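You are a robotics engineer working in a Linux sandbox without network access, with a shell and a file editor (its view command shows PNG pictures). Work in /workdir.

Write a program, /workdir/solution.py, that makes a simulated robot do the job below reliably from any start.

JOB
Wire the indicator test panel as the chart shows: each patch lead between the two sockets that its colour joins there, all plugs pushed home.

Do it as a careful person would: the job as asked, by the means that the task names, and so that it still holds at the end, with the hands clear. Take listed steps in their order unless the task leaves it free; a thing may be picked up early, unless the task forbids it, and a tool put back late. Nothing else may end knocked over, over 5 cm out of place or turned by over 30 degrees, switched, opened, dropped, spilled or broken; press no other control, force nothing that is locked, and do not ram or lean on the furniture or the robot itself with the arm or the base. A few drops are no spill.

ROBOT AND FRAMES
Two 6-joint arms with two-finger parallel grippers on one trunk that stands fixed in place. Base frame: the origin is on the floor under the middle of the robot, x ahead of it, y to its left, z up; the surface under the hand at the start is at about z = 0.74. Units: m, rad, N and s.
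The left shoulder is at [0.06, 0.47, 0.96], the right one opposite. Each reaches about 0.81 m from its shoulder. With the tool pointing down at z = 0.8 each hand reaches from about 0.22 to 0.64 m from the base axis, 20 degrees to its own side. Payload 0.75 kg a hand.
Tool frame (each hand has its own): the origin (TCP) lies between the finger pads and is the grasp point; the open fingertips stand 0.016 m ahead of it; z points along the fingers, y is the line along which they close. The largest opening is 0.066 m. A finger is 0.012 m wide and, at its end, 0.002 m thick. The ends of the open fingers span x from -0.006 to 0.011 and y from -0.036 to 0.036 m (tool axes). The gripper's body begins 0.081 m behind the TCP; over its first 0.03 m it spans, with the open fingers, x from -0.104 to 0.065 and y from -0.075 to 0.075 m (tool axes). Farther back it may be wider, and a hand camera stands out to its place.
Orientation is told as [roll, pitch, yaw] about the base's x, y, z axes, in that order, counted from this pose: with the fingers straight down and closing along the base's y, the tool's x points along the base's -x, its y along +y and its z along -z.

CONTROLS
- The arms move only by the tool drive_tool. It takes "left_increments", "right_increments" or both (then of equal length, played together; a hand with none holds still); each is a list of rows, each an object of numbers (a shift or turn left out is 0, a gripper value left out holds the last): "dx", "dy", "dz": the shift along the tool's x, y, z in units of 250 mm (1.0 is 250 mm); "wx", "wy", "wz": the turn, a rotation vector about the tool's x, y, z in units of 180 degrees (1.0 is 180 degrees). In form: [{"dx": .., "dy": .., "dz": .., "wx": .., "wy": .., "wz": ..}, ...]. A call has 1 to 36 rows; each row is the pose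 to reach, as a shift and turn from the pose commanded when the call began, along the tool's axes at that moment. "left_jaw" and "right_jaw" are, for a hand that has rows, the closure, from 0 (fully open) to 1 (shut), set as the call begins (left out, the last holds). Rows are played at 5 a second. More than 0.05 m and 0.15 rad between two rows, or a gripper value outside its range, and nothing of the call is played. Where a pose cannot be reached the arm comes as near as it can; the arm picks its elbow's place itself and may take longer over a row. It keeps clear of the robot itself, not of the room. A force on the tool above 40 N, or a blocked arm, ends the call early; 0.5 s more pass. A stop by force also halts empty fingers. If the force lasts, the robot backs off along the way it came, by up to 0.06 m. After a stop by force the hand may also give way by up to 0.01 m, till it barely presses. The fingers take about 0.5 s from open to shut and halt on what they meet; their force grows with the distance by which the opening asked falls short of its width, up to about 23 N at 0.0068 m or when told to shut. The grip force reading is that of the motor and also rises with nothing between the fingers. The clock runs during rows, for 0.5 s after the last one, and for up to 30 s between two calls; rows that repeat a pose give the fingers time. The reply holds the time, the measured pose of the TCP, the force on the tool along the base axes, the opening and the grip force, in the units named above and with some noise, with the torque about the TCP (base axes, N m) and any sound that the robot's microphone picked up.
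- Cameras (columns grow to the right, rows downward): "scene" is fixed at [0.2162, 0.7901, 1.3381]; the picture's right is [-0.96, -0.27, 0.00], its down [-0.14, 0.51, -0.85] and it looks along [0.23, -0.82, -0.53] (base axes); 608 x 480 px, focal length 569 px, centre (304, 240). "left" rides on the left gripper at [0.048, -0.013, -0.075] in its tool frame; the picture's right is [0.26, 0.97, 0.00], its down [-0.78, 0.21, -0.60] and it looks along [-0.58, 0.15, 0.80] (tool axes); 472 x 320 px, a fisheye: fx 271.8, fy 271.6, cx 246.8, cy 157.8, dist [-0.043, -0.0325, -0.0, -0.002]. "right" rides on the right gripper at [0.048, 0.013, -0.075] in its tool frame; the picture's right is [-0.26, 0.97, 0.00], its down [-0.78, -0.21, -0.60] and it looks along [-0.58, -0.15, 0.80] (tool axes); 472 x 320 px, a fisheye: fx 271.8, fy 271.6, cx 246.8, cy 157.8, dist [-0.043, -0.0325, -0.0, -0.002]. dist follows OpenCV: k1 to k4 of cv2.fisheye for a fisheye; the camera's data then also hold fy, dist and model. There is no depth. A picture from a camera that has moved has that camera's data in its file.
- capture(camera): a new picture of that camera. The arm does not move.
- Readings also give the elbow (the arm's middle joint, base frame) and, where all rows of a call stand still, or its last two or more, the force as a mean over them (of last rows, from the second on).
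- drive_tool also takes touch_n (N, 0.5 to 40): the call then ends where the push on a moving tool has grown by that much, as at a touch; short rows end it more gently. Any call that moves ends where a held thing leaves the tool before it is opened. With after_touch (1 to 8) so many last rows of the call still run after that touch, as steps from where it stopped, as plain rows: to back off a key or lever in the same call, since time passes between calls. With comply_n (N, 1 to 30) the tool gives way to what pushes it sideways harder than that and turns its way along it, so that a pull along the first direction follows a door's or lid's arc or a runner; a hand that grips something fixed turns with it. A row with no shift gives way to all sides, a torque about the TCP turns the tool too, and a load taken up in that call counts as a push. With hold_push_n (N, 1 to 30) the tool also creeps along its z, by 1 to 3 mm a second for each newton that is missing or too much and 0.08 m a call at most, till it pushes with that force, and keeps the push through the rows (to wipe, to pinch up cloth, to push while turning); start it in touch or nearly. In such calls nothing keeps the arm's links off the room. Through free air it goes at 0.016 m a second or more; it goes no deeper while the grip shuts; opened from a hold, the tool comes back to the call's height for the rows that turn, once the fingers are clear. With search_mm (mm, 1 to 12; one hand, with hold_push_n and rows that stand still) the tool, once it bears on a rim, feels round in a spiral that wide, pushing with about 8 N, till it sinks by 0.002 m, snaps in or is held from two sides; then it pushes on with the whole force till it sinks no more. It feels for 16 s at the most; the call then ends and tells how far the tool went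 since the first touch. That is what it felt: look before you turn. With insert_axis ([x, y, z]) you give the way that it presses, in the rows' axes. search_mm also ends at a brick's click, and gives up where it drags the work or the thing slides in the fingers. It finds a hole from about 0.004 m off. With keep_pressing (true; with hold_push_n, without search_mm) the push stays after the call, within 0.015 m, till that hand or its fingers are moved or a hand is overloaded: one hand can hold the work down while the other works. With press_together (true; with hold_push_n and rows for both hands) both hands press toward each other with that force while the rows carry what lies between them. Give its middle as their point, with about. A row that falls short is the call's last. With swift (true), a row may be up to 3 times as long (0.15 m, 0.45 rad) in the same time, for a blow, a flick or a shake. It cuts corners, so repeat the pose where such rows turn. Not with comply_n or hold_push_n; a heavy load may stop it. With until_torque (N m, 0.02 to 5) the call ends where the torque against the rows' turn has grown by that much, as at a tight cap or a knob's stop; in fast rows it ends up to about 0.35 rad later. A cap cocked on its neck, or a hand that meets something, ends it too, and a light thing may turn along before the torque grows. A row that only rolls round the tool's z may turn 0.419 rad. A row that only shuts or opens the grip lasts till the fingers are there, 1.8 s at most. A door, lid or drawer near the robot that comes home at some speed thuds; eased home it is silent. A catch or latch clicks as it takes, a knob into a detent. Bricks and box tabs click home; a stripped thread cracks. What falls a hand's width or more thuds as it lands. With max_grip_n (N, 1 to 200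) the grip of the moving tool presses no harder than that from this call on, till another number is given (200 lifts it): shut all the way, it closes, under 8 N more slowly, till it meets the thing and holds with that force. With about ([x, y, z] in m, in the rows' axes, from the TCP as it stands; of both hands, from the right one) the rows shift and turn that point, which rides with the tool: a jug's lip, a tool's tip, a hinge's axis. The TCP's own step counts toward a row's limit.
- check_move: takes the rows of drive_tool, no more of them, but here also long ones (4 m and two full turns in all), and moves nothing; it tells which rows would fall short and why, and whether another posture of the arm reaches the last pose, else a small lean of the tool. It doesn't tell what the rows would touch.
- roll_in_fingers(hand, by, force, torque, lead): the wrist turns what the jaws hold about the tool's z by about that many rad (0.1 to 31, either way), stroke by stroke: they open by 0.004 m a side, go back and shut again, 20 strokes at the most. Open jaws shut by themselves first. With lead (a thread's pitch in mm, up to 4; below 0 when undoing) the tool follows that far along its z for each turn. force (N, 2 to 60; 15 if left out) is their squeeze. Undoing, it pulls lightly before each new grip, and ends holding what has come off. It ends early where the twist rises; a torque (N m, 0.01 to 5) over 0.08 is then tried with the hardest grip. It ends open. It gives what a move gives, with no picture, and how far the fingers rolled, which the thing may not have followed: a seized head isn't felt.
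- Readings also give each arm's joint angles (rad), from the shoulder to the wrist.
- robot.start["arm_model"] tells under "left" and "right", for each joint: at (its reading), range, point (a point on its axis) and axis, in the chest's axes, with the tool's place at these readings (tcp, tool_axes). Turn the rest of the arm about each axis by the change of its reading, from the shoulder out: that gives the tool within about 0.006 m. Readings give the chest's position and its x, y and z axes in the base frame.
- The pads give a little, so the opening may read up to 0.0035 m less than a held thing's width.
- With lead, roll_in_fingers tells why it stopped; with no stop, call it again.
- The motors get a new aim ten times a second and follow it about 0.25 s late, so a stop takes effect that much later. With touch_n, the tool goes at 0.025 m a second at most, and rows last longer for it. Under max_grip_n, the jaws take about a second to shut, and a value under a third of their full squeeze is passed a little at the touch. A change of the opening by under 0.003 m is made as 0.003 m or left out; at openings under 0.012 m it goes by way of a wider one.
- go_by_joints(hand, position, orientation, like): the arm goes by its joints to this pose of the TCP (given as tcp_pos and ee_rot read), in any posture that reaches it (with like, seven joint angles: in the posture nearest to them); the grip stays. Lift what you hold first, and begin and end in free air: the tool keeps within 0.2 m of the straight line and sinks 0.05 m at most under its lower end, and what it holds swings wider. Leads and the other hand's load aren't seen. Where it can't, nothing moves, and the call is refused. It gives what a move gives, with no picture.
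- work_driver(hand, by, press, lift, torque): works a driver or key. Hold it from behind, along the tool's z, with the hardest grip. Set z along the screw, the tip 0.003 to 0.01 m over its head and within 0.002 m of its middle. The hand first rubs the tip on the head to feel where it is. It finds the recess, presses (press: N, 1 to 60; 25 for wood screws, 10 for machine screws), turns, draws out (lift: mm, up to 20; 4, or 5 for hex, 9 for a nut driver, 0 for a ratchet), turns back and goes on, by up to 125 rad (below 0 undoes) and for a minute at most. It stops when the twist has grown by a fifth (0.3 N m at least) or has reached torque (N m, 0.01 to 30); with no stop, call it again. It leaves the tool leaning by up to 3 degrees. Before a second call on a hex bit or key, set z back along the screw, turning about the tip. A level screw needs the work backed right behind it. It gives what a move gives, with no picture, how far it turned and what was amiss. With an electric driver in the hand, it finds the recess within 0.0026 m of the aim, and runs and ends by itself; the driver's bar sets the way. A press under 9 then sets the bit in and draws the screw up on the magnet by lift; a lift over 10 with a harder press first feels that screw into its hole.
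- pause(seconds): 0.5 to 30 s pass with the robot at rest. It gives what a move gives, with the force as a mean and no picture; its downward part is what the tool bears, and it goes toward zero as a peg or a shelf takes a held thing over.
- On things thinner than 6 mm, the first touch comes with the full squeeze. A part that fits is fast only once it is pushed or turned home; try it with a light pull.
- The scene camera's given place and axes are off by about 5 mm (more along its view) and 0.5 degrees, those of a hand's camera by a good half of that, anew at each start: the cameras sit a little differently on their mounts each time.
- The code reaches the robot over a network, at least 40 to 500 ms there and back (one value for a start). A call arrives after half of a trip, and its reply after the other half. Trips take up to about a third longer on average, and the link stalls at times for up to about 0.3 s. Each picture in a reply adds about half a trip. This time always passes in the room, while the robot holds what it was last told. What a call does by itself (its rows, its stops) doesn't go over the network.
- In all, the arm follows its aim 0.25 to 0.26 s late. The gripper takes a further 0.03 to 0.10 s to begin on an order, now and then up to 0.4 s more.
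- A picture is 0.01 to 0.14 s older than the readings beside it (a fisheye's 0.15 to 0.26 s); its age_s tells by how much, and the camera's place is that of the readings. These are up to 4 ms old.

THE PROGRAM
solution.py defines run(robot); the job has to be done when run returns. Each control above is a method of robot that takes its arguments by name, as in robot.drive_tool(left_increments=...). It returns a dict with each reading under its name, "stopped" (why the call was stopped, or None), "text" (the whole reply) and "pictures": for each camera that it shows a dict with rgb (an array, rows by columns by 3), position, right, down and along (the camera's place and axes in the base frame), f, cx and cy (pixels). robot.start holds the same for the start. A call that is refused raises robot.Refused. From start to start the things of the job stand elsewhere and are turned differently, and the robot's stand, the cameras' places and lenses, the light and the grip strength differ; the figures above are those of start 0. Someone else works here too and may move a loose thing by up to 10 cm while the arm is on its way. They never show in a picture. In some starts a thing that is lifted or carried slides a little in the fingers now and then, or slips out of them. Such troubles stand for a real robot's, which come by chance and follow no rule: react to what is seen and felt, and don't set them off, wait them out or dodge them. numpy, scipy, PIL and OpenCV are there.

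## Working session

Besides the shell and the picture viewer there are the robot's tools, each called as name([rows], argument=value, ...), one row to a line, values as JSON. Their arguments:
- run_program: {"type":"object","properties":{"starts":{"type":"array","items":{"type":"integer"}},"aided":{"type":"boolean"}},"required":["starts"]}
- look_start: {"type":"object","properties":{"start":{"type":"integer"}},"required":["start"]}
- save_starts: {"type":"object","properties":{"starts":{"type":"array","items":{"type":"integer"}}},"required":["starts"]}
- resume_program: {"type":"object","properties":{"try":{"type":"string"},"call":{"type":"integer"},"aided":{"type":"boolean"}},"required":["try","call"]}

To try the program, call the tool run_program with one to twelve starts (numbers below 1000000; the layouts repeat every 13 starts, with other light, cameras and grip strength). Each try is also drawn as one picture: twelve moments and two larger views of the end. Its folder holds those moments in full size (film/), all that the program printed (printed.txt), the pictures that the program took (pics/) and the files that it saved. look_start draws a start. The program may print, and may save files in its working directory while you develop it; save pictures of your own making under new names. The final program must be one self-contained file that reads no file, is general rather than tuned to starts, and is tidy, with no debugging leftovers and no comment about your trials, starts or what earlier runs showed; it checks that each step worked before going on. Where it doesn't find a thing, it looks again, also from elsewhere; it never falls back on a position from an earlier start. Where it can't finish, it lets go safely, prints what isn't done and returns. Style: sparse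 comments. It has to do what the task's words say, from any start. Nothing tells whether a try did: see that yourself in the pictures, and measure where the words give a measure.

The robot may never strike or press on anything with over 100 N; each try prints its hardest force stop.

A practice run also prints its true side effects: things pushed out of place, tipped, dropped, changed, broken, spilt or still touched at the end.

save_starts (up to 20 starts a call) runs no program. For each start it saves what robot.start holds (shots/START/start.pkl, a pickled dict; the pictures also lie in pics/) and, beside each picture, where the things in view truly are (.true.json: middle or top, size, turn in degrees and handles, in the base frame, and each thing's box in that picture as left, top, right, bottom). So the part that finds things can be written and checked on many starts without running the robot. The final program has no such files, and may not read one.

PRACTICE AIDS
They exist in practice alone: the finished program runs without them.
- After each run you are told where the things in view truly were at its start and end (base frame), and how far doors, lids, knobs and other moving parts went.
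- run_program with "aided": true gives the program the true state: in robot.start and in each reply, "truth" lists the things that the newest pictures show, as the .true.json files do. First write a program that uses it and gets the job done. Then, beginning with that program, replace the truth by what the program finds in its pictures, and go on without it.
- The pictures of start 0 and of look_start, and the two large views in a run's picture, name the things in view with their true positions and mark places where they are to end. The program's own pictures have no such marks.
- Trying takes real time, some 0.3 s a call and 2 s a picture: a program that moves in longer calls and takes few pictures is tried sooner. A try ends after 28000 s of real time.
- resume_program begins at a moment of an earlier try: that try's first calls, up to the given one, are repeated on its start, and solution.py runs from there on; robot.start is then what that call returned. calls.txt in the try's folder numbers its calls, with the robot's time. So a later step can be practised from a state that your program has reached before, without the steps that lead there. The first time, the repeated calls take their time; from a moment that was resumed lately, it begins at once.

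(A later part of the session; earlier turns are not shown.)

```bash
cd /workdir; cat src/50_work.py
```

```text
# ---------------------------------------------------------------- taking and placing one plug

PAD = np.array([0.003, 0.0, 0.011])
STRADDLE, WIDE = 0.022, 0.036
CARRY_Z = 0.062
HELD_BACK = 0.012  # A hand that stays this far from its goal is held back by something.


class Grip:
    """How the fingers stand to a plug's body; back is counted from its front."""

    def __init__(self, tilt, lean=0.0, back=0.013, backward=False):
        self.tilt, self.lean, self.back, self.backward = tilt, lean, back, backward

    def pose(self, plug, height=0.0):
        """The tool's pose at a lying plug, with the lower fingertip this high over the table."""
        axes = tool_axes(self.tilt, plug.yaw + np.pi * self.backward, self.lean)
        place = plug.at(-self.back) - axes @ PAD
        up = unit(Z - axes[2, 1] * axes[:, 1])
        lowest = min((place + axes @ tip)[2] for tip in both_fingers(TIP_NEAR, STRADDLE))
        return place + up * (height - lowest) / up[2], axes


def refit(view, plug):
    """The lying plug's place as this view shows it."""
    plug = Plug(plug.colour, [*plug.front[:2], LYING_Z], heading(plug.yaw))
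    fit = fit_plug(view, plug, (0.004, 0.004, 0.0005, 0.06, 0.01))
    if fit.share < 0.85:
        propped = [fit_plug(view, plug, (0.004, 0.004, 0.0008, 0.08, 0.12), pivot, start=[0, 0, 0, 0, pitch, 0])
                   for pivot, pitch in ((0.0, 0), (0.0, -0.17), (-BODY - RELIEF, 0.2))]
        fit = best_fit([fit] + propped)
    if fit.share < 0.6:
        fit = best_fit([fit] + [f for f in TableView(view).plugs(plug.colour) if f.plug.near(plug, 0.025) and f.plug.axis @ plug.axis > 0.8])
    plog('  lying', fit.plug.at(-0.012) * 1000, np.degrees([fit.plug.yaw, fit.plug.axis[2]]), round(fit.share, 2), int(fit.inliers.sum()), tstr(fit.plug))  #DBG
    if fit.inliers.sum() < 14 or fit.share < 0.45:
        raise Mishap(f"the {plug.colour} plug isn't where it was seen")
    return fit.plug


class Held:
    """A plug between the fingers, kept in the tool frame."""

    def __init__(self, hand, plug, grip):
        self.hand, self.grip, self.lay = hand, grip, plug
        self.ridden = self.under_way = False
        plug = plug.seen_from(*hand.pose())
        self.measured = self.plug = Plug(plug.colour, plug.front * [1, 0, 1], plug.axis * [1, 0, 1])

    def now(self):
        return self.plug.carried(*self.hand.pose())

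    def pose(self, front, axes):
        return front - axes @ self.plug.front, axes

    def is_held(self):
        return 0.0098 < self.hand.width < 0.0135

    def feel(self):
        if not self.is_held():
            raise Mishap(f"the {self.plug.colour} plug has slipped from the fingers")

    def _fit(self, view, spreads, start=None):
        place, axes = self.hand.pose()
        return fit_plug(view, self.measured.carried(place, axes), spreads, -self.grip.back, start=start, up=-axes[:, 2])

    def _unmoved(self, view):
        fit = self._fit(view, (0.0007, 0.0007, 0.0007, 0.02, 0.015))
        if fit.share > 0.5 and fit.surprise < 4:
            self.plug = fit.plug.seen_from(*self.hand.pose())
        p = fit.plug; plog('  held tip', p.at(PIN) * 1000, 'mid', p.at(-0.012) * 1000, 'yp', np.degrees([p.yaw, np.arcsin(p.axis[2])]), 'x', fit.x[:3] * 1000, round(fit.share, 2), int(fit.inliers.sum()), round(fit.surprise, 1), tstr(p))  #DBG
        return fit.share > 0.5 and fit.surprise < 4 and fit.share

    def unmoved(self):
        """Looks whether the plug still sits as it was measured."""
        self.feel()
        return self._unmoved(self.hand.look())

    def fit_to_go_in(self):
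        """Looks whether the plug still sits as it was measured, with no cord on its pin."""
        self.feel()
        view = self.hand.look()
        clear = self._unmoved(view) and not len(riders(view, self.now()))
        if not clear: plog('  UNFIT', len(riders(view, self.now())))  #DBG
        return clear

    def _measure(self, view):
        """Tells whether the plug shows clearly, with no cord on it between the fingers or before them."""
        share = self._unmoved(view)
        aheads = (0,) if share > 0.8 else (0, -0.004, 0.004, -0.008, 0.008)
        body = best_fit([self._fit(view, (0.004, 0.0007, 0.002, 0.03, 0.2), [ahead, 0, 0, 0, pitch, 0])
                         for ahead in aheads for pitch in (0, -0.25, 0.25)])
        place, axes = self.hand.pose()
        behind = (riders(view, body.plug) - place) @ axes[:, 0]
        self.ridden = np.any(behind > PAD[0])
        if len(behind): plog('  RIDER', behind.min() * 1000, behind.max() * 1000, round(body.share, 2))  #DBG
        if body.share < 0.55 or np.any(behind <= PAD[0]):
            if not len(behind): plog('  BADFIT', round(body.share, 2))  #DBG
            return False
        plug = fit_pin(view, body)
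        if plug or share < 0.8 or abs(body.x[4]) > 0.06:
            self.measured = self.plug = (plug or body.plug).seen_from(place, axes)
        p = self.now(); plog('  measured', p.at(PIN) * 1000, 'yp', np.degrees([p.yaw, np.arcsin(p.axis[2])]), 'x', body.x[:3] * 1000, np.degrees(body.x[4]), round(body.share, 2), plug is not None)  #DBG
        return True

    def _shed(self, way):
        """Dips the pin and draws it back, so that a cord that rides on it falls off."""
        (place, axes), ahead = self.hand.pose(), heading(self.now().yaw)
        dipped = turn(0.6 * np.cross(Z, ahead)) @ axes
        back = place - way * ahead + 0.004 * Z
        poses = [pose for pose in ((place + 0.004 * Z, dipped), (back, dipped), (back, axes)) if np.isfinite(self.hand.strain(*pose))]
        if poses:
            self.hand.move(*poses, step=0.008, slack=HELD_BACK)

    def measure(self):
        """Finds how the plug sits in the fingers; done over the table, against which its pin shows."""
        for way in (0, 0.04, 0.05):
            if way:
                self._shed(way)
            self.feel()
            if self._measure(self.hand.look()):
                return
            if self.ridden:
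                break
        raise Mishap(f"the {self.plug.colour} plug doesn't sit clear in the fingers")


def straddle(hand, plug, grip):
    """Lowers the open fingers round a lying plug till they touch the table; gives its place and the last view."""
    hand.move(grip.pose(plug, 0.1), grip.pose(plug, 0.055), width=WIDE)
    for height in (0.028, 0.016):
        plug = refit(hand.look(), plug)
        hand.move(grip.pose(plug, height), step=0.01, slack=HELD_BACK)
    plug = refit(hand.look(), plug)
    hand.move(grip.pose(plug), step=0.006, width=STRADDLE, slack=HELD_BACK)
    hand.move(grip.pose(plug, -0.001), push=-2.0 * Z)
    view = hand.look()
    with contextlib.suppress(Mishap):
        plug = refit(view, plug)
    return plug, view


def take(hand, plug, grip, wary):
    plug, view = straddle(hand, plug, grip)
    held = Held(hand, plug, grip)
    plog('  before grip', held.lay.seen_from(*hand.pose()).at(-grip.back) * 1000)  #DBG
    if wary and TableView(view).encloses_other_lead(plug, grip.back):
        raise Mishap(f"another lead lies between the fingers and the {plug.colour} plug")
    hand.grip(0.0)
    plog('  grip', hand.width)  #DBG
    if not 0.0102 < hand.width < 0.0124:
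        raise Mishap(f"the fingers didn't close on the {plug.colour} plug alone")
    return held


def tug(hand, plug, grip, landing):
    """Draws a plug that can't be taken where it lies over the table by its tail."""
    start = grip.pose(straddle(hand, plug, grip)[0], 0.004)
    hand.grip(0.0)
    plog('  tug', hand.width)  #DBG
    for pose in [start] + between(start, grip.pose(landing, 0.004), 0.015, 0.1):
        hand.move(pose, step=0.007, slack=HELD_BACK)


def lift(held):
    plug = held.now()
    held.hand.move(held.grip.pose(plug, 0.005), held.grip.pose(plug, 0.02), step=0.007)
    held.measure()
    place, axes = held.hand.pose()
    held.hand.move((place + (CARRY_Z - held.now().middle[2]) * Z, axes), step=0.012, rest=0)


def put_down(held, spot, grip):
    hand = held.hand
    hand.move(grip.pose(spot, CARRY_Z - 0.01), step=0.02)
    hand.move(grip.pose(spot, 0.02), step=0.015)
    held.unmoved()
    hand.move(grip.pose(spot, 0.0), step=0.006)
    hand.grip(STRADDLE)


# ---------------------------------------------------------------- hoisting a lead

# A lead hangs straight down from a point this far behind the held plug's front, and reaches this far below it.
HOOK, HANG = 0.10, 0.42
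TOPPLE, TABLE_EDGE = 0.028, -0.31


def nose_up(hand, point, lever, tilt=80):
    """The cost and the pose, about this many degrees from fingers down, that bring a point of the tool to a place."""
    offset = hand.origin + point - hand.linkage.points[1]
    best = (np.inf, None)
    for degrees in sorted((20, 30, 40, 50, 60, 70, 80, 85, 90), key=lambda d: abs(d - tilt)):
        cost = 0.02 * abs(degrees - tilt)
        if cost < best[0]:
            axes = tool_axes(np.radians(degrees), np.arctan2(offset[1], offset[0]) * (degrees - 20) / 75)
            pose = (point - axes @ lever, axes)
            best = min(best, (cost + hand.strain(*pose), pose), key=lambda b: b[0])
    return best


def raised(held, point, behind, tilt=80):
    """The pose that brings a point behind the held plug's front to a place, or as near to it as the arm reaches."""
    hand = held.hand
    for short in np.arange(0, 0.09, 0.01):
        pose = nose_up(hand, point + short * hand.side * Y, held.plug.at(-behind), tilt)[1]
        if pose:
            if short: plog('  SHORT of', point * 1000, short)  #DBG
            return pose
    raise Mishap(f"a place is out of the {hand.name} arm's reach")


def touchdown(landing):
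    """Where the pin of a hanging plug has to meet the table, for the plug to topple onto the landing place."""
    return landing.middle * [1, 1, 0] + TOPPLE * X


def rear_up(held):
    """Raises the plug toward the panel with its pin upward, so that a cord across its rear slides off."""
    hand, (x, y, _) = held.hand, held.now().middle
    hand.move(raised(held, np.array([min(x + 0.05, -0.075), y, 0.11]), BODY / 2), step=0.012, slack=HELD_BACK)
    held.feel()
    view = hand.picture()
    view.clear[finger_mask(view, hand.width)] = 0
    note_view(hand, hand.in_room(view), hand.pose())  #DBG
    if len(riders(view, held.plug, foremost=-0.002)):
        raise Mishap(f"a cord has caught on the {held.plug.colour} plug")


def hoist(held, landing):
    """Raises the plug till its lead hangs free of the others; in steps while a plugged lead could hold the hand back."""
    hand, (x, y, _) = held.hand, held.now().middle
    for z in np.arange(0.125, 0.27, 0.015):
        hand.move(raised(held, np.array([x, y, z]), BODY / 2), step=0.008, rest=1, slack=HELD_BACK)
    over = touchdown(landing) + (HANG + 0.025) * Z
    tops = np.linspace([*held.now().at(-HOOK)[:2], HANG + 0.045], over, 5)
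    top = next((top for top in tops if nose_up(hand, top, held.plug.at(-HOOK))[0] < 0.6), over)
    hand.move(raised(held, top, HOOK), step=0.015)
    held.feel()
    hand.move(raised(held, over, HOOK), step=0.01, rest=5)


def lay_out(held, landing, goal):
    """Lowers a hanging lead so that its free plug lies pin forward, and lays the cord in a bow toward the goal."""
    start = touchdown(landing)
    back, aside = -min(0.17, start[0] - TABLE_EDGE), goal.middle[1] - start[1]
    way = (((0, 0, HANG + 0.005), 80), ((0.6 * back, 0, HANG + 0.5 * back), 80), ((back, 0, HANG + 0.88 * back), 70),
           ((back - 0.02, 0.6 * aside, 0.16), 50), ((back, aside, 0.11), 30))
    held.hand.move(*[raised(held, start + offset, HOOK, tilt) for offset, tilt in way], step=0.011)
    held.feel()


# ---------------------------------------------------------------- plugging in

AIM_OFFSETS = 0.001 * np.array([[0, 0, 0.4], [0, 0, 0.4], [0, 0, 1.6], [0, 0, -0.8], [0, 0, 2.8]])


def bring_to_socket(held, hole, axes):
    """Brings the pin's tip in front of the hole, always moving toward it; gives the tool's axes, or None if that failed."""
    hand = held.hand
    for gap in (0.035, 0.018, 0.009, 0.004, 0.002):
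        if gap > 0.01:
            axes = turn(np.cross(axes @ held.plug.axis, X)) @ axes
            if not np.isfinite(hand.strain(*held.pose(hole - 0.004 * X, axes))):
                raise Mishap(f"the {held.plug.colour} plug has turned too far in the fingers")
        hand.move(held.pose(hole - (PIN + gap) * X, axes), step=0.01 if gap > 0.02 else 0.005)
        if not held.fit_to_go_in():
            return None
    return axes if np.linalg.norm((held.now().at(PIN) - hole)[1:]) < 0.002 else None


def feed_in(held, hole, axes):
    """Pushes the pin in as far as a moderate force takes it; gives the depth."""
    hand = held.hand
    force, trim, depth, sways = 0.0, np.zeros(3), held.now().at(PIN)[0], [2.5, 3.5, 4.5]
    for _ in range(20):
        pose = held.pose(hole + trim + (depth + 0.0025 - PIN) * X, axes)
        try:
            if depth < 0.0025 and force > 5 and sways:
                hand.rock(pose, 3.0 * X, sways.pop(0))
                force = 5.0
            else:
                hand.move(pose, push=force * X)
        except Mishap:
            break
        held.feel()
        tip = held.now().at(PIN)
        force += 2.5 * (tip[0] - depth < 0.001)
        depth = tip[0]
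        trim = np.clip(trim + 0.5 * (hole - tip) * [0, 1, 1], -0.0015, 0.0015)
        plog('  feed', force, len(sways), 'depth', depth * 1000, 'off', (tip - hole)[1:] * 1000, tstr(held.now()))  #DBG
        if depth > 0.0085 or force > (13 if depth > 0.0025 else 10):
            break
    hand.move(hand.pose(), push=0 * X)
    held.unmoved()
    return held.now().at(PIN)[0]


def plug_in(held, socket, lean):
    """Sets the plug into the socket and lets go of it; gives the pin's depth."""
    hand, axes = held.hand, tool_axes(held.grip.tilt, 0.0, lean)
    lane = socket_place(socket) - 0.09 * X
    hand.move(held.pose(lane + (CARRY_Z - SOCKET_Z) * Z, axes), step=0.02, rest=0)
    for offset in AIM_OFFSETS:
        hand.move(held.pose(lane, axes), step=0.01)
        held.measure()
        hole = socket_place(socket) + offset
        aligned = bring_to_socket(held, hole, axes)
        depth = 0.0 if aligned is None else feed_in(held, hole, aligned)
        if depth > 0.0055:
            hand.grip(STRADDLE)
            return depth
        place, present = hand.pose()
        hand.move((place - 0.02 * X, present), step=0.006, rest=0)
    raise Mishap(f"the {held.plug.colour} plug didn't go into {SOCKET_NAMES[socket]}")


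def gap_at_socket(view, colour, socket):
    """How far a plug of this colour stands out of the socket; None if there is none."""
    guess = Plug(colour, socket_place(socket) - 0.003 * X, X)
    fit = best_fit([fit_plug(view, guess, (0.005, 0.0004, 0.0004, 0.02, 0.02), 0.0, (5, 3, 2, 1.5), [ahead, 0, 0, 0, 0, 0])
                    for ahead in (0.003, -0.001, -0.006)])
    p = fit.plug; plog('  socket', socket, 'gap', -p.front[0] * 1000, (p.front - socket_place(socket))[1:] * 1000, np.degrees([p.yaw, np.arcsin(p.axis[2])]), round(fit.share, 2), int(fit.inliers.sum()), tstr(p))  #DBG
    share = fit.inliers[~fit.front_rim].sum() / max(1, fit.visible[~fit.front_rim].sum())
    return -fit.plug.front[0] if share > 0.62 and fit.inliers.sum() >= 22 else None


SEAT_TILT, SEAT_WIDTH = np.radians(20), 0.0035
SHOULDER_TOUCH = np.array([-0.003, 0.0, 0.0115])


def seat_pose(socket, lean, gap, above=0.0):
    """The pose in which the fingers' front edges touch the rear of a plug's body that is this far from home."""
    axes = tool_axes(SEAT_TILT, 0.0, lean)
    return socket_place(socket) - (BODY + gap) * X - axes @ SHOULDER_TOUCH + above * unit(Z - axes[2, 1] * axes[:, 1]), axes


def press_home(hand, socket, lean, gap, force, most):
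    """Straddles the plug's neck and pushes on its body's rear, ever harder till it snaps in; gives the last force."""
    hand.move(seat_pose(socket, lean, gap + 0.012), step=0.01, width=STRADDLE)
    for behind in (0.007, 0.004):
        hand.look()
        hand.move(seat_pose(socket, lean, gap + behind), step=0.005)
    hand.look()
    plog('  squeeze', SEAT_WIDTH)  #DBG
    merely_touching = contextlib.suppress(LostTouch)
    with merely_touching:
        hand.grip(SEAT_WIDTH)
    with merely_touching:
        hand.move(seat_pose(socket, lean, gap), step=0.003, push=4.0 * X)
    while True:
        had_snapped = socket in hand.snapped
        with merely_touching:
            hand.shove(force)
        miss = seat_pose(socket, lean, 0.0)[0] - hand.pose()[0]
        plog('  press', force, 'miss', miss * 1000, 'F', hand.force, hand.width, socket in hand.snapped, tstr(Plug('', socket_place(socket), X)))  #DBG
        slid_off = miss[0] < -0.001 or np.abs(miss[1:]).max() > 0.006
        more = 0 if socket in hand.snapped else 3
        if had_snapped or slid_off or force + more > most:
            break
        force += more
    with merely_touching:
        hand.move(hand.pose(), push=0 * X)
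    hand.grip(STRADDLE)
    return force
```

```bash
cd /workdir; cat dev/rng.py; python3 dev/rng.py 026_start118 340 432 | cut -c1-220 | tail -60
```

```text
import sys,re
run=sys.argv[1]; a,b=int(sys.argv[2]),int(sys.argv[3]); pat=sys.argv[4] if len(sys.argv)>4 else '.'
n=0
for l in open(f'/workdir/runs/{run}/dbg.txt'):
    m=re.match(r'\[(\d+)\]',l)
    if m and a<=int(m.group(1))<=b and re.search(pat,l) and n<60:
        n+=1; print(re.sub(r' +',' ',l.rstrip()).replace('[ ','[').replace(' (the readings are from after the stop); the commanded pose is now the measured one','')[:150])
[340] held tip [-4.8 -183.6 41. ] mid [-32.8 -183.6 41. ] yp [-0.1 -0. ] x [-0.1 0. 0. ] 0.78 29 0.5 TRUE [-41.6 -175. 40. ] 1 100
[341] go r [-28.9 -183.4 54.5] err [0.5 0.2 0.2] [0. 0.1 -0.1] F [-17.4 -12. 1.2] w 0.0116
[342] held tip [-2.3 -183.5 40.6] mid [-30.3 -183.5 40.7] yp [0.2 -0.2] x [-0.4 -0. -0.3] 0.7 26 1.0 TRUE [-38.6 -175. 39. ] 1 100
[343] go r [-26.5 -183.3 54.8] err [-0.6 0.6 -1.2] [-0.3 0.2 0.2] F [-16.4 -11.4 2.3] w 0.0116
[343] feed 0.0 3 depth -0.5171 off [0.6 -1.2] TRUE [-37.6 -175. 39. ] 1 99
[344] go r [-24.7 -183.6 55.4] err [-2.4 0.8 -1.7] [-0.4 0.5 0.4] F [-20.2 -13.5 0.6] w 0.0116
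[344] feed 2.5 3 depth -0.5256 off [0.6 -1.3] TRUE [-37.6 -175. 39. ] 1 99
[345] go r [-24.7 -183.9 56.1] err [-2.4 1.2 -2.5] [-0.3 0.5 0.3] F [-2.6 1.9 3.6] w 0.0116
[345] feed 5.0 3 depth -0.516 off [0.7 -1.5] TRUE [-37.6 -175. 39. ] 1 99
[346] go r [-24.6 -184.2 56.3] err [-2.3 1.7 -2.9] [-0.3 0.5 0.3] F [-19. -9.2 1.6] w 0.0116
[346] feed 7.5 3 depth -0.417 off [0.8 -1.6] TRUE [-37.6 -175. 38. ] 1 99
[347] feed 7.5 2 depth 0.1899 off [-1.3 -3.1] TRUE [-36.6 -176. 37. ] 1 99
[348] feed 7.5 1 depth 0.5146 off [-1.4 -3. ] TRUE [-36.6 -177. 37. ] 1 99
[349] feed 5.0 0 depth 3.5847 off [-1.3 -1.8] TRUE [-33.6 -176. 38. ] 1 95
[350] go r [-20.5 -182.6 56.3] err [-2.2 -1.8 -3.1] [-0.4 0.3 0.1] F [-24.2 -13.8 -0.1] w 0.0116
[350] feed 7.5 0 depth 3.8253 off [-1.2 -1.7] TRUE [-32.6 -177. 38. ] 2 95
[351] go r [-20.3 -182. 56.3] err [-1.6 -2.1 -2.9] [-0.5 0.6 -0. ] F [-31.2 -18.7 1.3] w 0.0116
[351] feed 10.0 0 depth 4.6127 off [-1. -1.6] TRUE [-32.6 -176. 38. ] 1 95
[352] go r [-19.5 -181.8 56.3] err [-2.3 -2.3 -3. ] [-0.5 0.6 -0. ] F [-24.2 -10.2 2.7] w 0.0116
[352] feed 12.5 0 depth 4.7115 off [-0.9 -1.7] TRUE [-32.6 -176. 38. ] 1 95
[353] STOPPED stopped in row 3 (right hand): the force on the tool passed its limit at 40 N
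[354] go r [-21.9 -184.3 53.4] err [-0. -0. 0.2] [-0. 0.1 -0.1] F [-19.1 -14.7 5.6] w 0.0116
[355] held tip [4.7 -184.4 39.2] mid [-23.3 -184.5 39.5] yp [0.4 -0.7] x [-0.7 0.1 -0. ] 1.0 37 1.1 TRUE [-32.6 -176. 38. ] 1 94
[356] go r [-41.5 -184.3 53.6] err [-0.4 0.3 -3.5] [-0. 0.3 -0.1] F [17.2 12.7 -4. ] w 0.0116
[357] go r [-103.4 -183.1 51.3] err [0.2 0.1 -0.1] [0.2 0. 0. ] F [8.9 9.8 -4.6] w 0.0116
[358] held tip [-73.5 -183.9 43.2] mid [-100.8 -183.2 36.9] yp [-1.5 13. ] x [-0.1 0. -0.4] 0.81 30 1.0 TRUE [-110.6 -176. 36. ] -3 109
[358] pin 1 0.3 1.5402
[358] measured [-73. -184.2 41.5] yp [-1.9 9.2] x [0.1 -0. -0.3] -3.9007 0.81 False
[359] go r [-63.2 -183.3 56.1] err [-2.5 0.3 -3.4] [-0.1 0.2 0.1] F [-12.3 -10. 1. ] w 0.0116
[360] held tip [-37.8 -183.2 38.4] mid [-65.8 -183.3 38.4] yp [0.2 -0. ] x [-0.1 0.1 0.1] 0.7 26 0.3 TRUE [-75.6 -175. 37. ] 1 100
[361] go r [-46. -183.4 56. ] err [0.2 -1. -0.8] [-0.4 0.2 -0.3] F [-13.5 -10.3 1.4] w 0.0116
[362] held tip [-18.4 -184.7 41.8] mid [-46.4 -184.5 41.9] yp [-0.3 -0.1] x [-0.2 0.1 0.1] 0.73 27 0.4 TRUE [-55.6 -177. 41. ] 0 100
[363] go r [-36.9 -183.4 56. ] err [-0.2 -1.1 -1.2] [-0.3 0.2 -0.2] F [-14.4 -11.5 1.2] w 0.0116
[364] held tip [-9.1 -184.6 40.7] mid [-37.1 -184.6 40.6] yp [-0. 0.] x [-0.2 0.2 0.1] 0.7 26 0.5 TRUE [-46.6 -177. 39. ] 0 100
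[365] go r [-31.9 -183.5 56. ] err [-0.9 -1. -0.5] [-0.2 0. 0.3] F [-12.7 -9.3 1.4] w 0.0116
[366] held tip [-4.9 -184.6 41.3] mid [-32.9 -184.7 41.3] yp [0.2 0. ] x [-0.2 0.1 0.1] 0.59 22 0.5 TRUE [-42.6 -176. 40. ] 1 100
[367] go r [-29.9 -183.3 55.9] err [0.2 -0.4 0.4] [-0.2 0.1 0.1] F [-15.6 -11.2 1.4] w 0.0116
[368] held tip [-1.9 -183.5 42.2] mid [-29.9 -183.6 42.2] yp [0.1 -0. ] x [-0.1 0.1 0.1] 0.73 27 0.4 TRUE [-39.6 -176. 41. ] 0 100
[369] go r [-27.4 -183.4 56. ] err [-0.5 -0.2 0. ] [-0. 0.1 0.1] F [-15.4 -10.4 1.3] w 0.0116
[369] feed 0.0 3 depth 0.1451 off [-0.2 0. ] TRUE [-37.6 -175. 40. ] 0 99
[370] go r [-25.4 -183.3 56. ] err [-2.5 0.9 -0.9] [0.1 0.4 0.1] F [-17.2 -12.2 1.8] w 0.0116
[370] feed 2.5 3 depth 0.0557 off [1.1 -1.2] TRUE [-37.6 -175. 39. ] 1 99
[371] go r [-25.5 -183.9 56.6] err [-2.3 1.6 -1.6] [0.2 0.6 0.3] F [-15.4 -7.3 2.5] w 0.0116
[371] feed 5.0 3 depth 0.1211 off [1.3 -1.3] TRUE [-37.6 -175. 39. ] 1 99
[372] go r [-25.4 -184.5 57.2] err [-2.4 2.3 -2.3] [0.1 0.6 0. ] F [-15.3 -6.2 2.1] w 0.0116
[372] feed 7.5 3 depth 0.109 off [1.2 -1.3] TRUE [-37.6 -174. 39. ] 0 99
[373] feed 7.5 2 depth 0.4525 off [0.6 -2. ] TRUE [-37.6 -175. 39. ] 1 99
[374] feed 7.5 1 depth 0.2878 off [2.2 -1.2] TRUE [-37.6 -174. 40. ] 0 100
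[375] feed 7.5 0 depth 0.4785 off [1.3 -1.6] TRUE [-37.6 -174. 39. ] 0 100
[376] go r [-25. -184.9 57.5] err [-2.3 2.7 -2.9] [0.2 0.5 0.4] F [-16.2 -4.9 1. ] w 0.0116
[376] feed 10.0 0 depth 0.5578 off [1.5 -1.7] TRUE [-37.6 -174. 39. ] 1 100
[377] go r [-25. -184.9 57.5] err [-2.4 2.9 -2.9] [0.1 0.4 0.1] F [-15.1 -2.8 0.7] w 0.0116
[377] feed 12.5 0 depth 0.5762 off [1.5 -1.6] TRUE [-37.6 -174. 39. ] 0 100
[378] go r [-27.3 -182. 54.5] err [-0.1 0. -0.1] [0.1 0.1 0. ] F [-6.9 -5. 2.9] w 0.0116
[379] held tip [-0.2 -181.4 40.2] mid [-28.2 -181.7 40.4] yp [0.4 -0.5] x [-0.1 0.3 0.1] 0.7 26 0.6 TRUE [-37.6 -174. 39. ] 0 100
[380] go r [-48.1 -181.9 54.8] err [1. 0.7 0.6] [0.2 -0.2 0.3] F [15.3 11.7 -3.5] w 0.0116
[381] go r [-104.2 -183.3 52.2] err [1.3 1.9 2.6] [0.5 -0.2 0.1] F [8.6 9. -4.2] w 0.0116
[382] held tip [-73.2 -182.3 45. ] mid [-100.8 -181.3 40.4] yp [-2. 9.5] x [-0.1 0.1 0.1] 0.76 28 0.4 TRUE [-109.6 -174. 40. ] -3 110
[382] pin 0 0.0 0.0
[382] measured [-73.2 -182.1 46.7] yp [-1.4 14.3] x [0.2 0. -0.7] 4.9265 0.89 False
```

```bash
cd /workdir; python3 dev/rng.py 026_start118 383 432 'feed|measured|pin|MISHAP|STOPPED' | cut -c1-220 | awk 'NR%2==0' | tail -30; echo; python3 dev/rng.py 026_start118 462 530 'feed|measured|pin|MISHAP|STOPPED|socket|held tip' | cut -c1-220 | tail -30
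```

```text
[394] feed 2.5 3 depth 0.2429 off [1. -0.5] TRUE [-37.6 -175. 39. ] 0 95
[396] feed 7.5 3 depth 0.2927 off [1.1 -0.8] TRUE [-37.6 -175. 39. ] 1 95
[398] feed 7.5 2 depth 4.2441 off [-0.6 -1.2] TRUE [-33.6 -176. 38. ] 1 95
[400] feed 12.5 2 depth 5.2163 off [-0.5 -1.3] TRUE [-32.6 -176. 38. ] 1 95
[406] pin 1 0.1 -0.8172
[417] feed 0.0 3 depth -2.4502 off [0. -0.5] TRUE [-39.6 -175. 41. ] 1 95
[419] feed 2.5 3 depth -0.1711 off [0.1 -0.7] TRUE [-37.6 -176. 41. ] 1 95
[421] feed 7.5 3 depth -0.0844 off [0.2 -0.9] TRUE [-37.6 -175. 41. ] 1 94
[423] feed 7.5 1 depth -0.0832 off [1.8 -1.7] TRUE [-37.6 -174. 41. ] 1 95
[425] feed 10.0 0 depth -0.0378 off [0.6 -1. ] TRUE [-37.6 -175. 41. ] 1 95
[429] MISHAP the black plug didn't go into LAMP -

[474] held tip [-101.1 -83.6 27.7] mid [-124. -67.5 26.2] yp [-35.2 3.2] x [0. -0.2 0.1] 1.0 32 0.4 TRUE [-135.6 -59. 27. ] -35 90
[474] pin 7 0.8 -3.494
[474] measured [-102.5 -82.6 27.4] yp [-35.2 -0.9] x [-0.2 -0.1 0.4] -0.6081 1.0 True
[478] held tip [-75.2 -182.5 41.9] mid [-103.2 -182.1 42. ] yp [-0.8 -0.2] x [-0. 0.1 0.5] 0.94 30 1.1 TRUE [-112.6 -175. 41. ] -1 93
[478] pin 7 0.6 -0.9884
[478] measured [-75.4 -182.1 42.7] yp [-0.3 1.6] x [0.3 -0. -0.2] 3.3213 1.0 True
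[480] held tip [-36.1 -184.1 38.8] mid [-64.1 -184.1 38.6] yp [-0.2 0.3] x [-0.1 -0.1 0. ] 0.91 29 0.4 TRUE [-73.6 -176. 38. ] 0 92
[482] held tip [-19.6 -183.5 40. ] mid [-47.6 -183.5 40.2] yp [0. -0.3] x [-0.1 -0. 0. ] 0.91 29 0.4 TRUE [-56.6 -176. 39. ] 0 91
[484] held tip [-9.1 -183.5 40.3] mid [-37.1 -183.6 40.4] yp [0.1 -0.2] x [-0.1 -0.1 0. ] 0.88 28 0.3 TRUE [-45.6 -176. 39. ] 0 91
[486] held tip [-4.4 -183.5 41.3] mid [-32.4 -183.5 41.4] yp [0.1 -0.2] x [-0.1 -0. -0. ] 0.97 31 0.2 TRUE [-40.6 -176. 40. ] 0 91
[488] held tip [-2.2 -183. 39.4] mid [-30.2 -182.9 39.5] yp [-0. -0.1] x [-0. -0.1 -0. ] 0.94 30 0.3 TRUE [-38.6 -175. 38. ] 0 91
[489] feed 0.0 3 depth -0.2209 off [0. -0.5] TRUE [-36.6 -176. 39. ] 0 91
[490] feed 2.5 3 depth 0.2492 off [0.1 -0.7] TRUE [-36.6 -176. 39. ] 0 91
[491] feed 2.5 3 depth 1.9661 off [-0.1 -0.2] TRUE [-34.6 -176. 40. ] 1 91
[492] feed 5.0 3 depth 2.3749 off [-0.2 -0.1] TRUE [-34.6 -176. 40. ] 1 91
[493] feed 5.0 3 depth 5.2126 off [0.1 -0.1] TRUE [-31.6 -176. 39. ] 1 91
[494] feed 5.0 3 depth 7.7248 off [0. -0.1] TRUE [-28.6 -176. 39. ] 0 91
[495] feed 7.5 3 depth 8.7129 off [-0. -0.1] TRUE [-27.6 -176. 39. ] 0 91
[497] held tip [9. -183.2 40.4] mid [-19. -183.5 40.5] yp [0.5 -0.2] x [-0. 0. -0.1] 0.66 21 0.2 TRUE [-27.6 -176. 39. ] 0 91
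[499] socket 6 gap 6.8388 [-0.1 -0.1] [-0.2 -0.4] 0.75 41 TRUE [-27.6 -176. 39. ] 0 91
[515] socket 6 gap 0.3 [-0.1 -0.1] [-0.3 0.2] 0.58 32 TRUE [-21.6 -175. 40. ] 0 90
```

```bash
cd /workdir; cat src/70_job.py
```

```text
# ---------------------------------------------------------------- the job

TABLE_Z = 0.74
# Places over the table from which it is searched, each with the hand's tilt: the usual ones, and more for a close search.
SURVEY = [(-0.19, y, 0.17, -8) for y in (0.27, 0.16, 0.05, -0.06, -0.17, -0.28)]
CLOSE_SURVEY = [(x, y, z, tilt) for y in (0.38, 0.3, 0.21, 0.11, 0.0, -0.11, -0.22, -0.31, -0.38)
                for x, z, tilt in ((-0.11, 0.13, -10), (-0.24, 0.15, -25))]
# The cost of gripping a plug so far behind its front.
BODY_GRIPS = {0.009: 0.45, 0.013: 0.0, 0.017: 0.15, 0.021: 0.55}
TAIL_GRIPS = {0.035: 0.0, 0.048: 0.15, 0.062: 0.5}
MOST_MOVES = 36


def lies_on_table(plug):
    x, y, _ = plug.middle
    return -0.305 < x < -0.004 and abs(y) < 0.42 and (plug.at(PIN)[0] < 0.004 or abs(y) > PANEL_HALF)


class Job:
    def __init__(self, robot):
        self.robot, self.snapped = robot, set()
        self.hands = [Hand(robot, name, self.snapped) for name in ("left", "right")]
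        self.set_origin(np.array([0.53, 0.0, TABLE_Z]))
        self.sockets, self.leads, self.spots, self.failures, self.begun = [], [], [], [], None

    def set_origin(self, origin):
        self.origin = origin
        for hand in self.hands:
            hand.origin = origin
            hand.seen_at = hand.pose()

    def park(self, hand):
        hand.jump(np.array([0.27, 0.34 * hand.side, 0.9]) - self.origin, tool_axes(0.0))

    def withdraw(self, hand):
        """Opens the fingers, takes them up out of any loop, and parks the hand."""
        for attempt in range(3):
            with noting_mishaps():
                if hand.width < STRADDLE - 0.004:
                    hand.grip(STRADDLE)
                place, axes = hand.pose()
                if attempt:
                    hand.move(nose_up(hand, np.array([-0.08, place[1], 0.17]), np.zeros(3), 30)[1] or (place, axes), step=0.015)
                elif place[2] < 0.1:
                    clear = place + 0.035 * unit(Z - axes[2, 1] * axes[:, 1]) - 0.006 * X * (place[0] > -0.04)
                    hand.move((clear, axes), (np.array([min(clear[0], -0.07), clear[1], max(clear[2], 0.12)]), axes), step=0.015, rest=0)
                self.park(hand)
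                return

    @staticmethod
    def lookout(hand, x, y, z, tilt):
        """The pose for a picture from this place; None if it is out of reach."""
        def pose(lean):
            return np.array([x, y, z]), tool_axes(np.radians(tilt), 0.0, lean)

        cost, lean = easiest_lean(hand, TABLE_LEANS, lambda lean: [pose(lean)])
        return pose(lean) if np.isfinite(cost) else None

    def look_from(self, hand, x, y, z, tilt):
        pose = self.lookout(hand, x, y, z, tilt) or (np.array([x, y, z]), tool_axes(np.radians(tilt)))
        hand.move(pose, step=0.04, width=hand.OPENING)
        return hand.look()

    def scene(self):
        view = View(self.robot.capture(camera="scene")["pictures"]["scene"])
        return view.placed(view.position - self.origin, view.axes)

    def overviews(self):
        """Views of the panel from afar, for as long as more are asked for."""
        for _ in range(3):
            yield self.scene()
        for hand, y in itertools.product(self.hands, (0.15, 0.05)):
            hand.move((np.array([0.3, y * hand.side, 0.98]) - self.origin, tool_axes(0.5)), step=0.04)
            view = hand.in_room(hand.picture())
            self.park(hand)
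            yield view

    def find_panel(self):
        """Sets the origin, and gives the view that showed the panel."""
        for view in self.overviews():
            fit = locate_by_face(view, np.zeros(3), variances(0.1, 0.2, 0.01, 0.005, 0.005, 0.1), (0.09, 0.2, 0.02, 0))
            if fit:
                self.set_origin(self.origin - fit.x[:3] * [1, 1, 0])
                plog('origin', self.origin * 1000, int(fit.inliers.sum()), fit.share, np.degrees(fit.x[3:6]))  #DBG
                return view.placed(view.position + fit.x[:3], view.axes)
        raise Mishap("the panel wasn't found")

    def chart_views(self, first):
        yield first
        yield self.scene()
        for hand, (x, z, tilt) in itertools.product(self.hands, ((-0.15, 0.27, 70), (-0.2, 0.24, 60))):
            view = self.look_from(hand, x, 0.14 * hand.side - self.origin[1], z, tilt)
            self.park(hand)
            yield view

    def find_wiring(self, first):
        colours = next(filter(None, map(read_chart, self.chart_views(first))), None)
        if colours is None:
            raise Mishap("the chart couldn't be read")
        self.sockets = [Socket(number, colour) for number, colour in enumerate(colours)]
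        self.leads = [Lead(colour, self.sockets) for colour in COLOURS]

    def calibrate(self, hand):
        """Finds the hand camera's true mount, and the arm's errors."""
        views = []
        for y, tilt in ((0.3, 10), (0.18, -12)):
            hand.move((np.array([-0.22, y * hand.side - self.origin[1], 0.2]), tool_axes(np.radians(tilt))), step=0.04, rest=1)
            views.append(hand.picture())
        position, share = fit_mount(views[0], np.max([view.rgb.mean(axis=2) for view in views], axis=0), hand.width)
        plog('mount', (position - hand.mount[0]) * 1000, share)  #DBG
        hand.mount = (position, hand.mount[1])
        y = 0.15 * hand.side - self.origin[1]
        self.look_from(hand, -0.22, y, 0.17, 15)
        self.look_from(hand, -0.14, y, 0.1, 15)
        self.park(hand)

    def survey(self, stations):
        tables = []
        for hand in self.hands:
            own = [s for s in stations if (s[1] + self.origin[1] > 0) == (hand.side > 0) and self.lookout(hand, *s)]
            tables += [TableView(self.look_from(hand, *station)) for station in sorted(own, key=lambda s: -s[1] * hand.side)]
            self.park(hand)
        return tables

    def failures_at(self, plug):
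        return [back for other, back in self.failures if other.colour == plug.colour and other.near(plug, 0.02)]

    def plugged(self):
        return [socket for socket in self.sockets if socket.gap is not None]

    def holds(self, lead, fit, table, backs):
        """A lying plug's place for each way to grip it, the best first."""
        failed, places = [back for back in self.failures_at(fit.plug) if back in backs], []
        for back, cost in backs.items():
            place = Place(fit.plug, None, back, table.clutter(fit.plug, back))
            place.doubt = (cost + 1.5 * len(failed) + 0.8 * failed.count(back) + 2.0 * (fit.inliers.sum() < 41)
                           + CLUTTER_COST * place.clutter[lead.colour] + SHADE_COST * place.shade(lead.plugged))
            places.append(place)
        return sorted(places, key=lambda place: hindrance(place, self.leads))

    def lying_plugs(self, tables, lead):
        """The places of a lead's loose plugs, as far as they are clearly seen."""
        fits = [(fit, table) for table in tables for fit in table.plugs(lead.colour)
                if fit.inliers.sum() >= 30 and fit.share > 0.55 and lies_on_table(fit.plug)]
        fits.sort(key=lambda f: 60 * np.linalg.norm(f[0].plug.middle - f[1].view.position) - f[0].inliers.sum())
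        places = []
        for fit, table in fits:
            if len(places) + len(lead.plugged) < 2 and not any(fit.plug.near(place.plug, 0.016) for place in places):
                places.append(self.holds(lead, fit, table, BODY_GRIPS)[0])
                places[-1].tails = self.holds(lead, fit, table, TAIL_GRIPS)
                plog('seen', lead.colour, fit.plug.at(-0.012)[:2] * 1000, round(np.degrees(fit.plug.yaw)), int(fit.inliers.sum()), places[-1].back, {c[0]: round(v, 2) for c, v in places[-1].clutter.items() if v > 0.03}, tstr(fit.plug))  #DBG
        return places

    def find_loose_plugs(self, tables):
        """Tells whether at least one was found of each lead that isn't wired yet."""
        unwired = [lead for lead in self.leads if len(lead.plugged) < 2]
        for lead in self.leads:
            lead.loose = self.lying_plugs(tables, lead) if lead in unwired else []
        return all(lead.loose for lead in unwired)

    def free_spots(self, crowding, colour):
        """The clearest place for a plug of this colour in each strip of the table."""
        grid = plane_grid(LYING_Z * Z, -Y, -X, np.arange(-0.27, 0.271, 0.005), np.arange(0.1, 0.191, 0.015)).reshape(-1, 3)
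        x, y, _ = (grid + self.origin).T
        costs = CLUTTER_COST * crowding(grid - 0.006 * X) + 6 * np.abs(x - 0.4)
        strips = np.round(np.sign(y) * np.abs(y / 0.03) ** 0.75)
        best = [np.where(strips == strip, costs, np.inf).argmin() for strip in np.unique(strips)]
        return [Place(Plug(colour, grid[index] + BODY / 2 * X, X), doubt=costs[index]) for index in best]

    def tugs(self, crowding, tail):
        """The moves that draw a plug by its tail into the open."""
        move, plug = tail.taking(self.hands), tail.plug
        for distance, yaw in itertools.product((0.04, 0.07), np.radians(range(0, 360, 30))) if move.start else ():
            shift = distance * heading(yaw)
            landing = Place(Plug(plug.colour, plug.front + shift, plug.axis))
            swept = plug.at(-tail.back) + np.outer((0.25, 0.5, 0.75, 1.0), shift)
            if lies_on_table(landing.plug) and np.isfinite(move.hand.strain(*move.grip.pose(landing.plug))):
                cost = (CLUTTER_COST * (crowding(landing.plug.middle[None])[0] + crowding(swept).mean())
                        + SHADE_COST * landing.shade(self.plugged()) + 15 * abs(landing.plug.middle[0] + 0.14)
                        + 1.5 * len(self.failures_at(landing.plug)) + min(landing.taking(self.hands).cost, 2 * MOVE_COST))
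                yield dearer(move, hindrance(tail, self.leads) + cost, landing=landing)

    def next_move(self, closely):
        """The lead to work on and its next move, or None."""
        tables = self.survey(SURVEY)
        if not self.find_loose_plugs(tables) or closely:
            tables += self.survey(CLOSE_SURVEY)
            self.find_loose_plugs(tables)
        for lead in sorted(best_order(self.leads, self.hands), key=lambda lead: not (lead.plugged or lead is self.begun)):
            crowding = crowding_of(tables, lead.colour)
            self.spots = self.free_spots(crowding, lead.colour)
            route = Route(lead, self.hands, self.spots)
            move = cheapest(dearer(route.next_move(place), hindrance(place, self.leads))
                            for place in lead.loose if place.shade(self.plugged()) < 1)
            plog('PLAN', ''.join(l.colour[0] for l in best_order(self.leads, self.hands)), lead.colour, move.cost, [round(float(hindrance(p, self.leads)), 1) for p in lead.loose], ' '.join('%s%.1f' % ((s.plug.middle[:2] * 100).round().astype(int), s.doubt) for s in self.spots))  #DBG
            trouble = hindrance(move.start, self.leads) if move.start else np.inf
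            if trouble > MOVE_COST:
                tugging = cheapest(way for place in lead.loose for tail in place.tails[:2] for way in self.tugs(crowding, tail))
                plog('PLAN tug', trouble, tugging.cost)  #DBG
                move = tugging if tugging.cost + 1 < trouble else move
            if move.start:
                note_plan(tables, self.leads, self.spots, move)  #DBG
                return lead, move
        return None

    @staticmethod
    def seating(hand, socket):
        return easiest_lean(hand, SOCKET_LEANS, lambda lean: [seat_pose(socket.socket, lean, gap) for gap in (0.0, 0.025)])

    def is_home(self, socket):
        """A plug is home if it is seen flush with the panel, or nearly so after it was heard to snap in."""
        slack = 0.0007 + 0.0003 * min(socket.extra_presses, 3) if socket.socket in self.snapped else 0.0005
        return socket.gap is not None and socket.gap < slack

    def seat(self, hand, socket):
        """With the hand at the socket: presses its plug till it is home. Tells whether a plug was seen there."""
        number, (cost, lean) = socket.socket, self.seating(hand, socket)
        best_hand = cost < min(self.seating(other, socket)[0] for other in self.hands) + 0.5
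        for presses in range(4):
            gap = gap_at_socket(hand.look(), socket.plug.colour, number)
            if gap is None:
                return False
            socket.gap = gap
            if gap > 0.0024:
                self.snapped.discard(number)
            if self.is_home(socket) or presses == 3 or not best_hand:
                return True
            socket.presses += 1
            socket.extra_presses += number in self.snapped
            least = min(socket.force + 3, 23) if number in self.snapped else 8.0
            socket.force = press_home(hand, number, lean, gap, least, min(23 + 3 * socket.presses, 32))

    def inspect_socket(self, hand, socket):
        number, lean = socket.socket, self.seating(hand, socket)[1]
        hand.move(seat_pose(number, lean, 0.03, 0.06), step=0.03, width=WIDE)
        hand.look()
        for behind, above in ((0.0, 0.03), (0.012, 0.02), (0.0, 0.045)):
            hand.move(seat_pose(number, lean, behind, above), step=0.015)
            if self.seat(hand, socket):
                break
        else:
            socket.gap = None
            self.snapped.discard(number)
        hand.move(seat_pose(number, lean, 0.005, 0.04), step=0.015, rest=0)

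    def inspect(self, sockets):
        """Goes from socket to socket, and seats the plugs that aren't home."""
        for hand in self.hands:
            own = [s for s in sockets if hand is min(self.hands, key=lambda h: self.seating(h, s)[0])]
            for socket in own:
                for _ in range(3):
                    with noting_mishaps():
                        self.inspect_socket(hand, socket)
                        break
                    self.withdraw(hand)
            if own:
                self.withdraw(hand)

    def lay_aside(self, held):
        """Lays a plug on a clear spot nearby; or where it was taken, if it is still there or something holds it back."""
        hand, grip, plug = held.hand, held.grip, held.now()
        ways = sorted(((spot.doubt + 12 * abs(spot.y - plug.front[1]) + cost, spot.plug, end_grip) for spot in self.spots
                       for tilt, (cost, end_grip) in spot.grips(hand, grip.backward).items() if tilt == grip.tilt), key=lambda w: w[0])
        for _, spot, end_grip in [(0, held.lay, grip)] * (2 if hand.was_stopped or not held.under_way else 0) + ways[:3]:
            if not held.is_held():
                return
            with noting_mishaps():
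                (place, axes), plug = hand.pose(), held.now()
                if plug.middle[2] < 0.033:
                    hand.move(grip.pose(plug, 0.001), step=0.006)
                else:
                    hand.move((place - max(0.0, plug.front[0] + 0.06) * X, axes), step=0.008, rest=0)
                    put_down(held, spot, end_grip)
                return

    def carry(self, lead, move, held):
        goal, grip = move.goal, held.grip
        lift(held)
        if move.landing or held.ridden:
            rear_up(held)
        if move.landing:
            hoist(held, move.landing.plug)
        held.under_way = True
        if move.landing:
            self.spots = [spot for spot in self.spots if abs(spot.y - move.landing.y) > 0.04]
            lay_out(held, move.landing.plug, goal.plug)
        if goal.socket is None:
            lead.relays.append(goal.plug)
            put_down(held, goal.plug, Grip(grip.tilt, move.end_grip.lean, grip.back, grip.backward))
        else:
            self.snapped.discard(goal.socket)
            goal.gap = max(PIN - plug_in(held, goal.socket, move.end_grip.lean), 0.003)

    def carry_out(self, lead, move):
        _, start, goal, hand, grip, _, landing = move
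        plog('MOVE', hand.name, start.plug.colour, start.plug.middle[:2] * 1000, '>', goal and (goal.socket, goal.plug.middle[:2] * 1000), 'land', move.landing and move.landing.plug.middle[:2] * 1000, 'tilt/lean', np.degrees([grip.tilt, grip.lean, move.end_grip.lean if goal else 0]), grip.back, grip.backward)  #DBG
        held, self.begun = None, None
        with noting_mishaps():
            if goal:
                held = take(hand, start.plug, grip, wary=len(self.failures_at(start.plug)) < 3)
                self.carry(lead, move, held)
            else:
                tug(hand, start.plug, grip, landing.plug)
            self.begun = lead
            if goal in self.sockets:
                self.seat(hand, goal)
        if not goal:
            self.failures += [(place.plug, grip.back) for place in (start, landing)]
        elif not self.begun:
            self.failures.append((start.plug, grip.back))
        if held and not self.begun:
            self.lay_aside(held)
        self.withdraw(hand)
        if held and goal in self.sockets and not self.is_home(goal):
            self.inspect([goal])

    def undone(self):
        return [socket for socket in self.sockets if not self.is_home(socket)]

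    def wire(self):
        stalls = 0
        for _ in range(MOST_MOVES):
            with noting_mishaps():
                move = any(s.gap is None for s in self.sockets) and self.next_move(closely=stalls > 0)
                if move:
                    stalls = 0
                    self.carry_out(*move)
                    continue
                self.inspect(self.sockets)
                stalls += 1
                if not self.undone() or stalls == 4:
                    return
                continue
            for hand in self.hands:
                self.withdraw(hand)

    def run(self):
        for hand in self.hands:
            self.park(hand)
        overview = self.find_panel()
        for hand in self.hands:
            self.calibrate(hand)
        self.find_wiring(overview)
        self.wire()
        plog('END', [s.socket for s in self.undone()], {s.socket: s.gap and round(s.gap * 1000, 1) for s in self.sockets}, self.snapped)  #DBG
        with noting_mishaps(): note_plan(self.survey(SURVEY), [], [], None)  #DBG


def run(robot):
    job = Job(robot)
    try:
        job.run()
    except Mishap as mishap:
        for hand in job.hands:
            job.withdraw(hand)
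        print(f"Not done: no lead is wired, since {mishap}.")
        return
    for socket in job.undone():
        state = "isn't in" if socket.gap is None else "isn't seen to be home in"
        print(f"Not done: the {socket.plug.colour} plug {state} {SOCKET_NAMES[socket.socket]}.")
    if not job.undone():
        print("All four leads are wired as the chart shows, and all plugs are home.")
```

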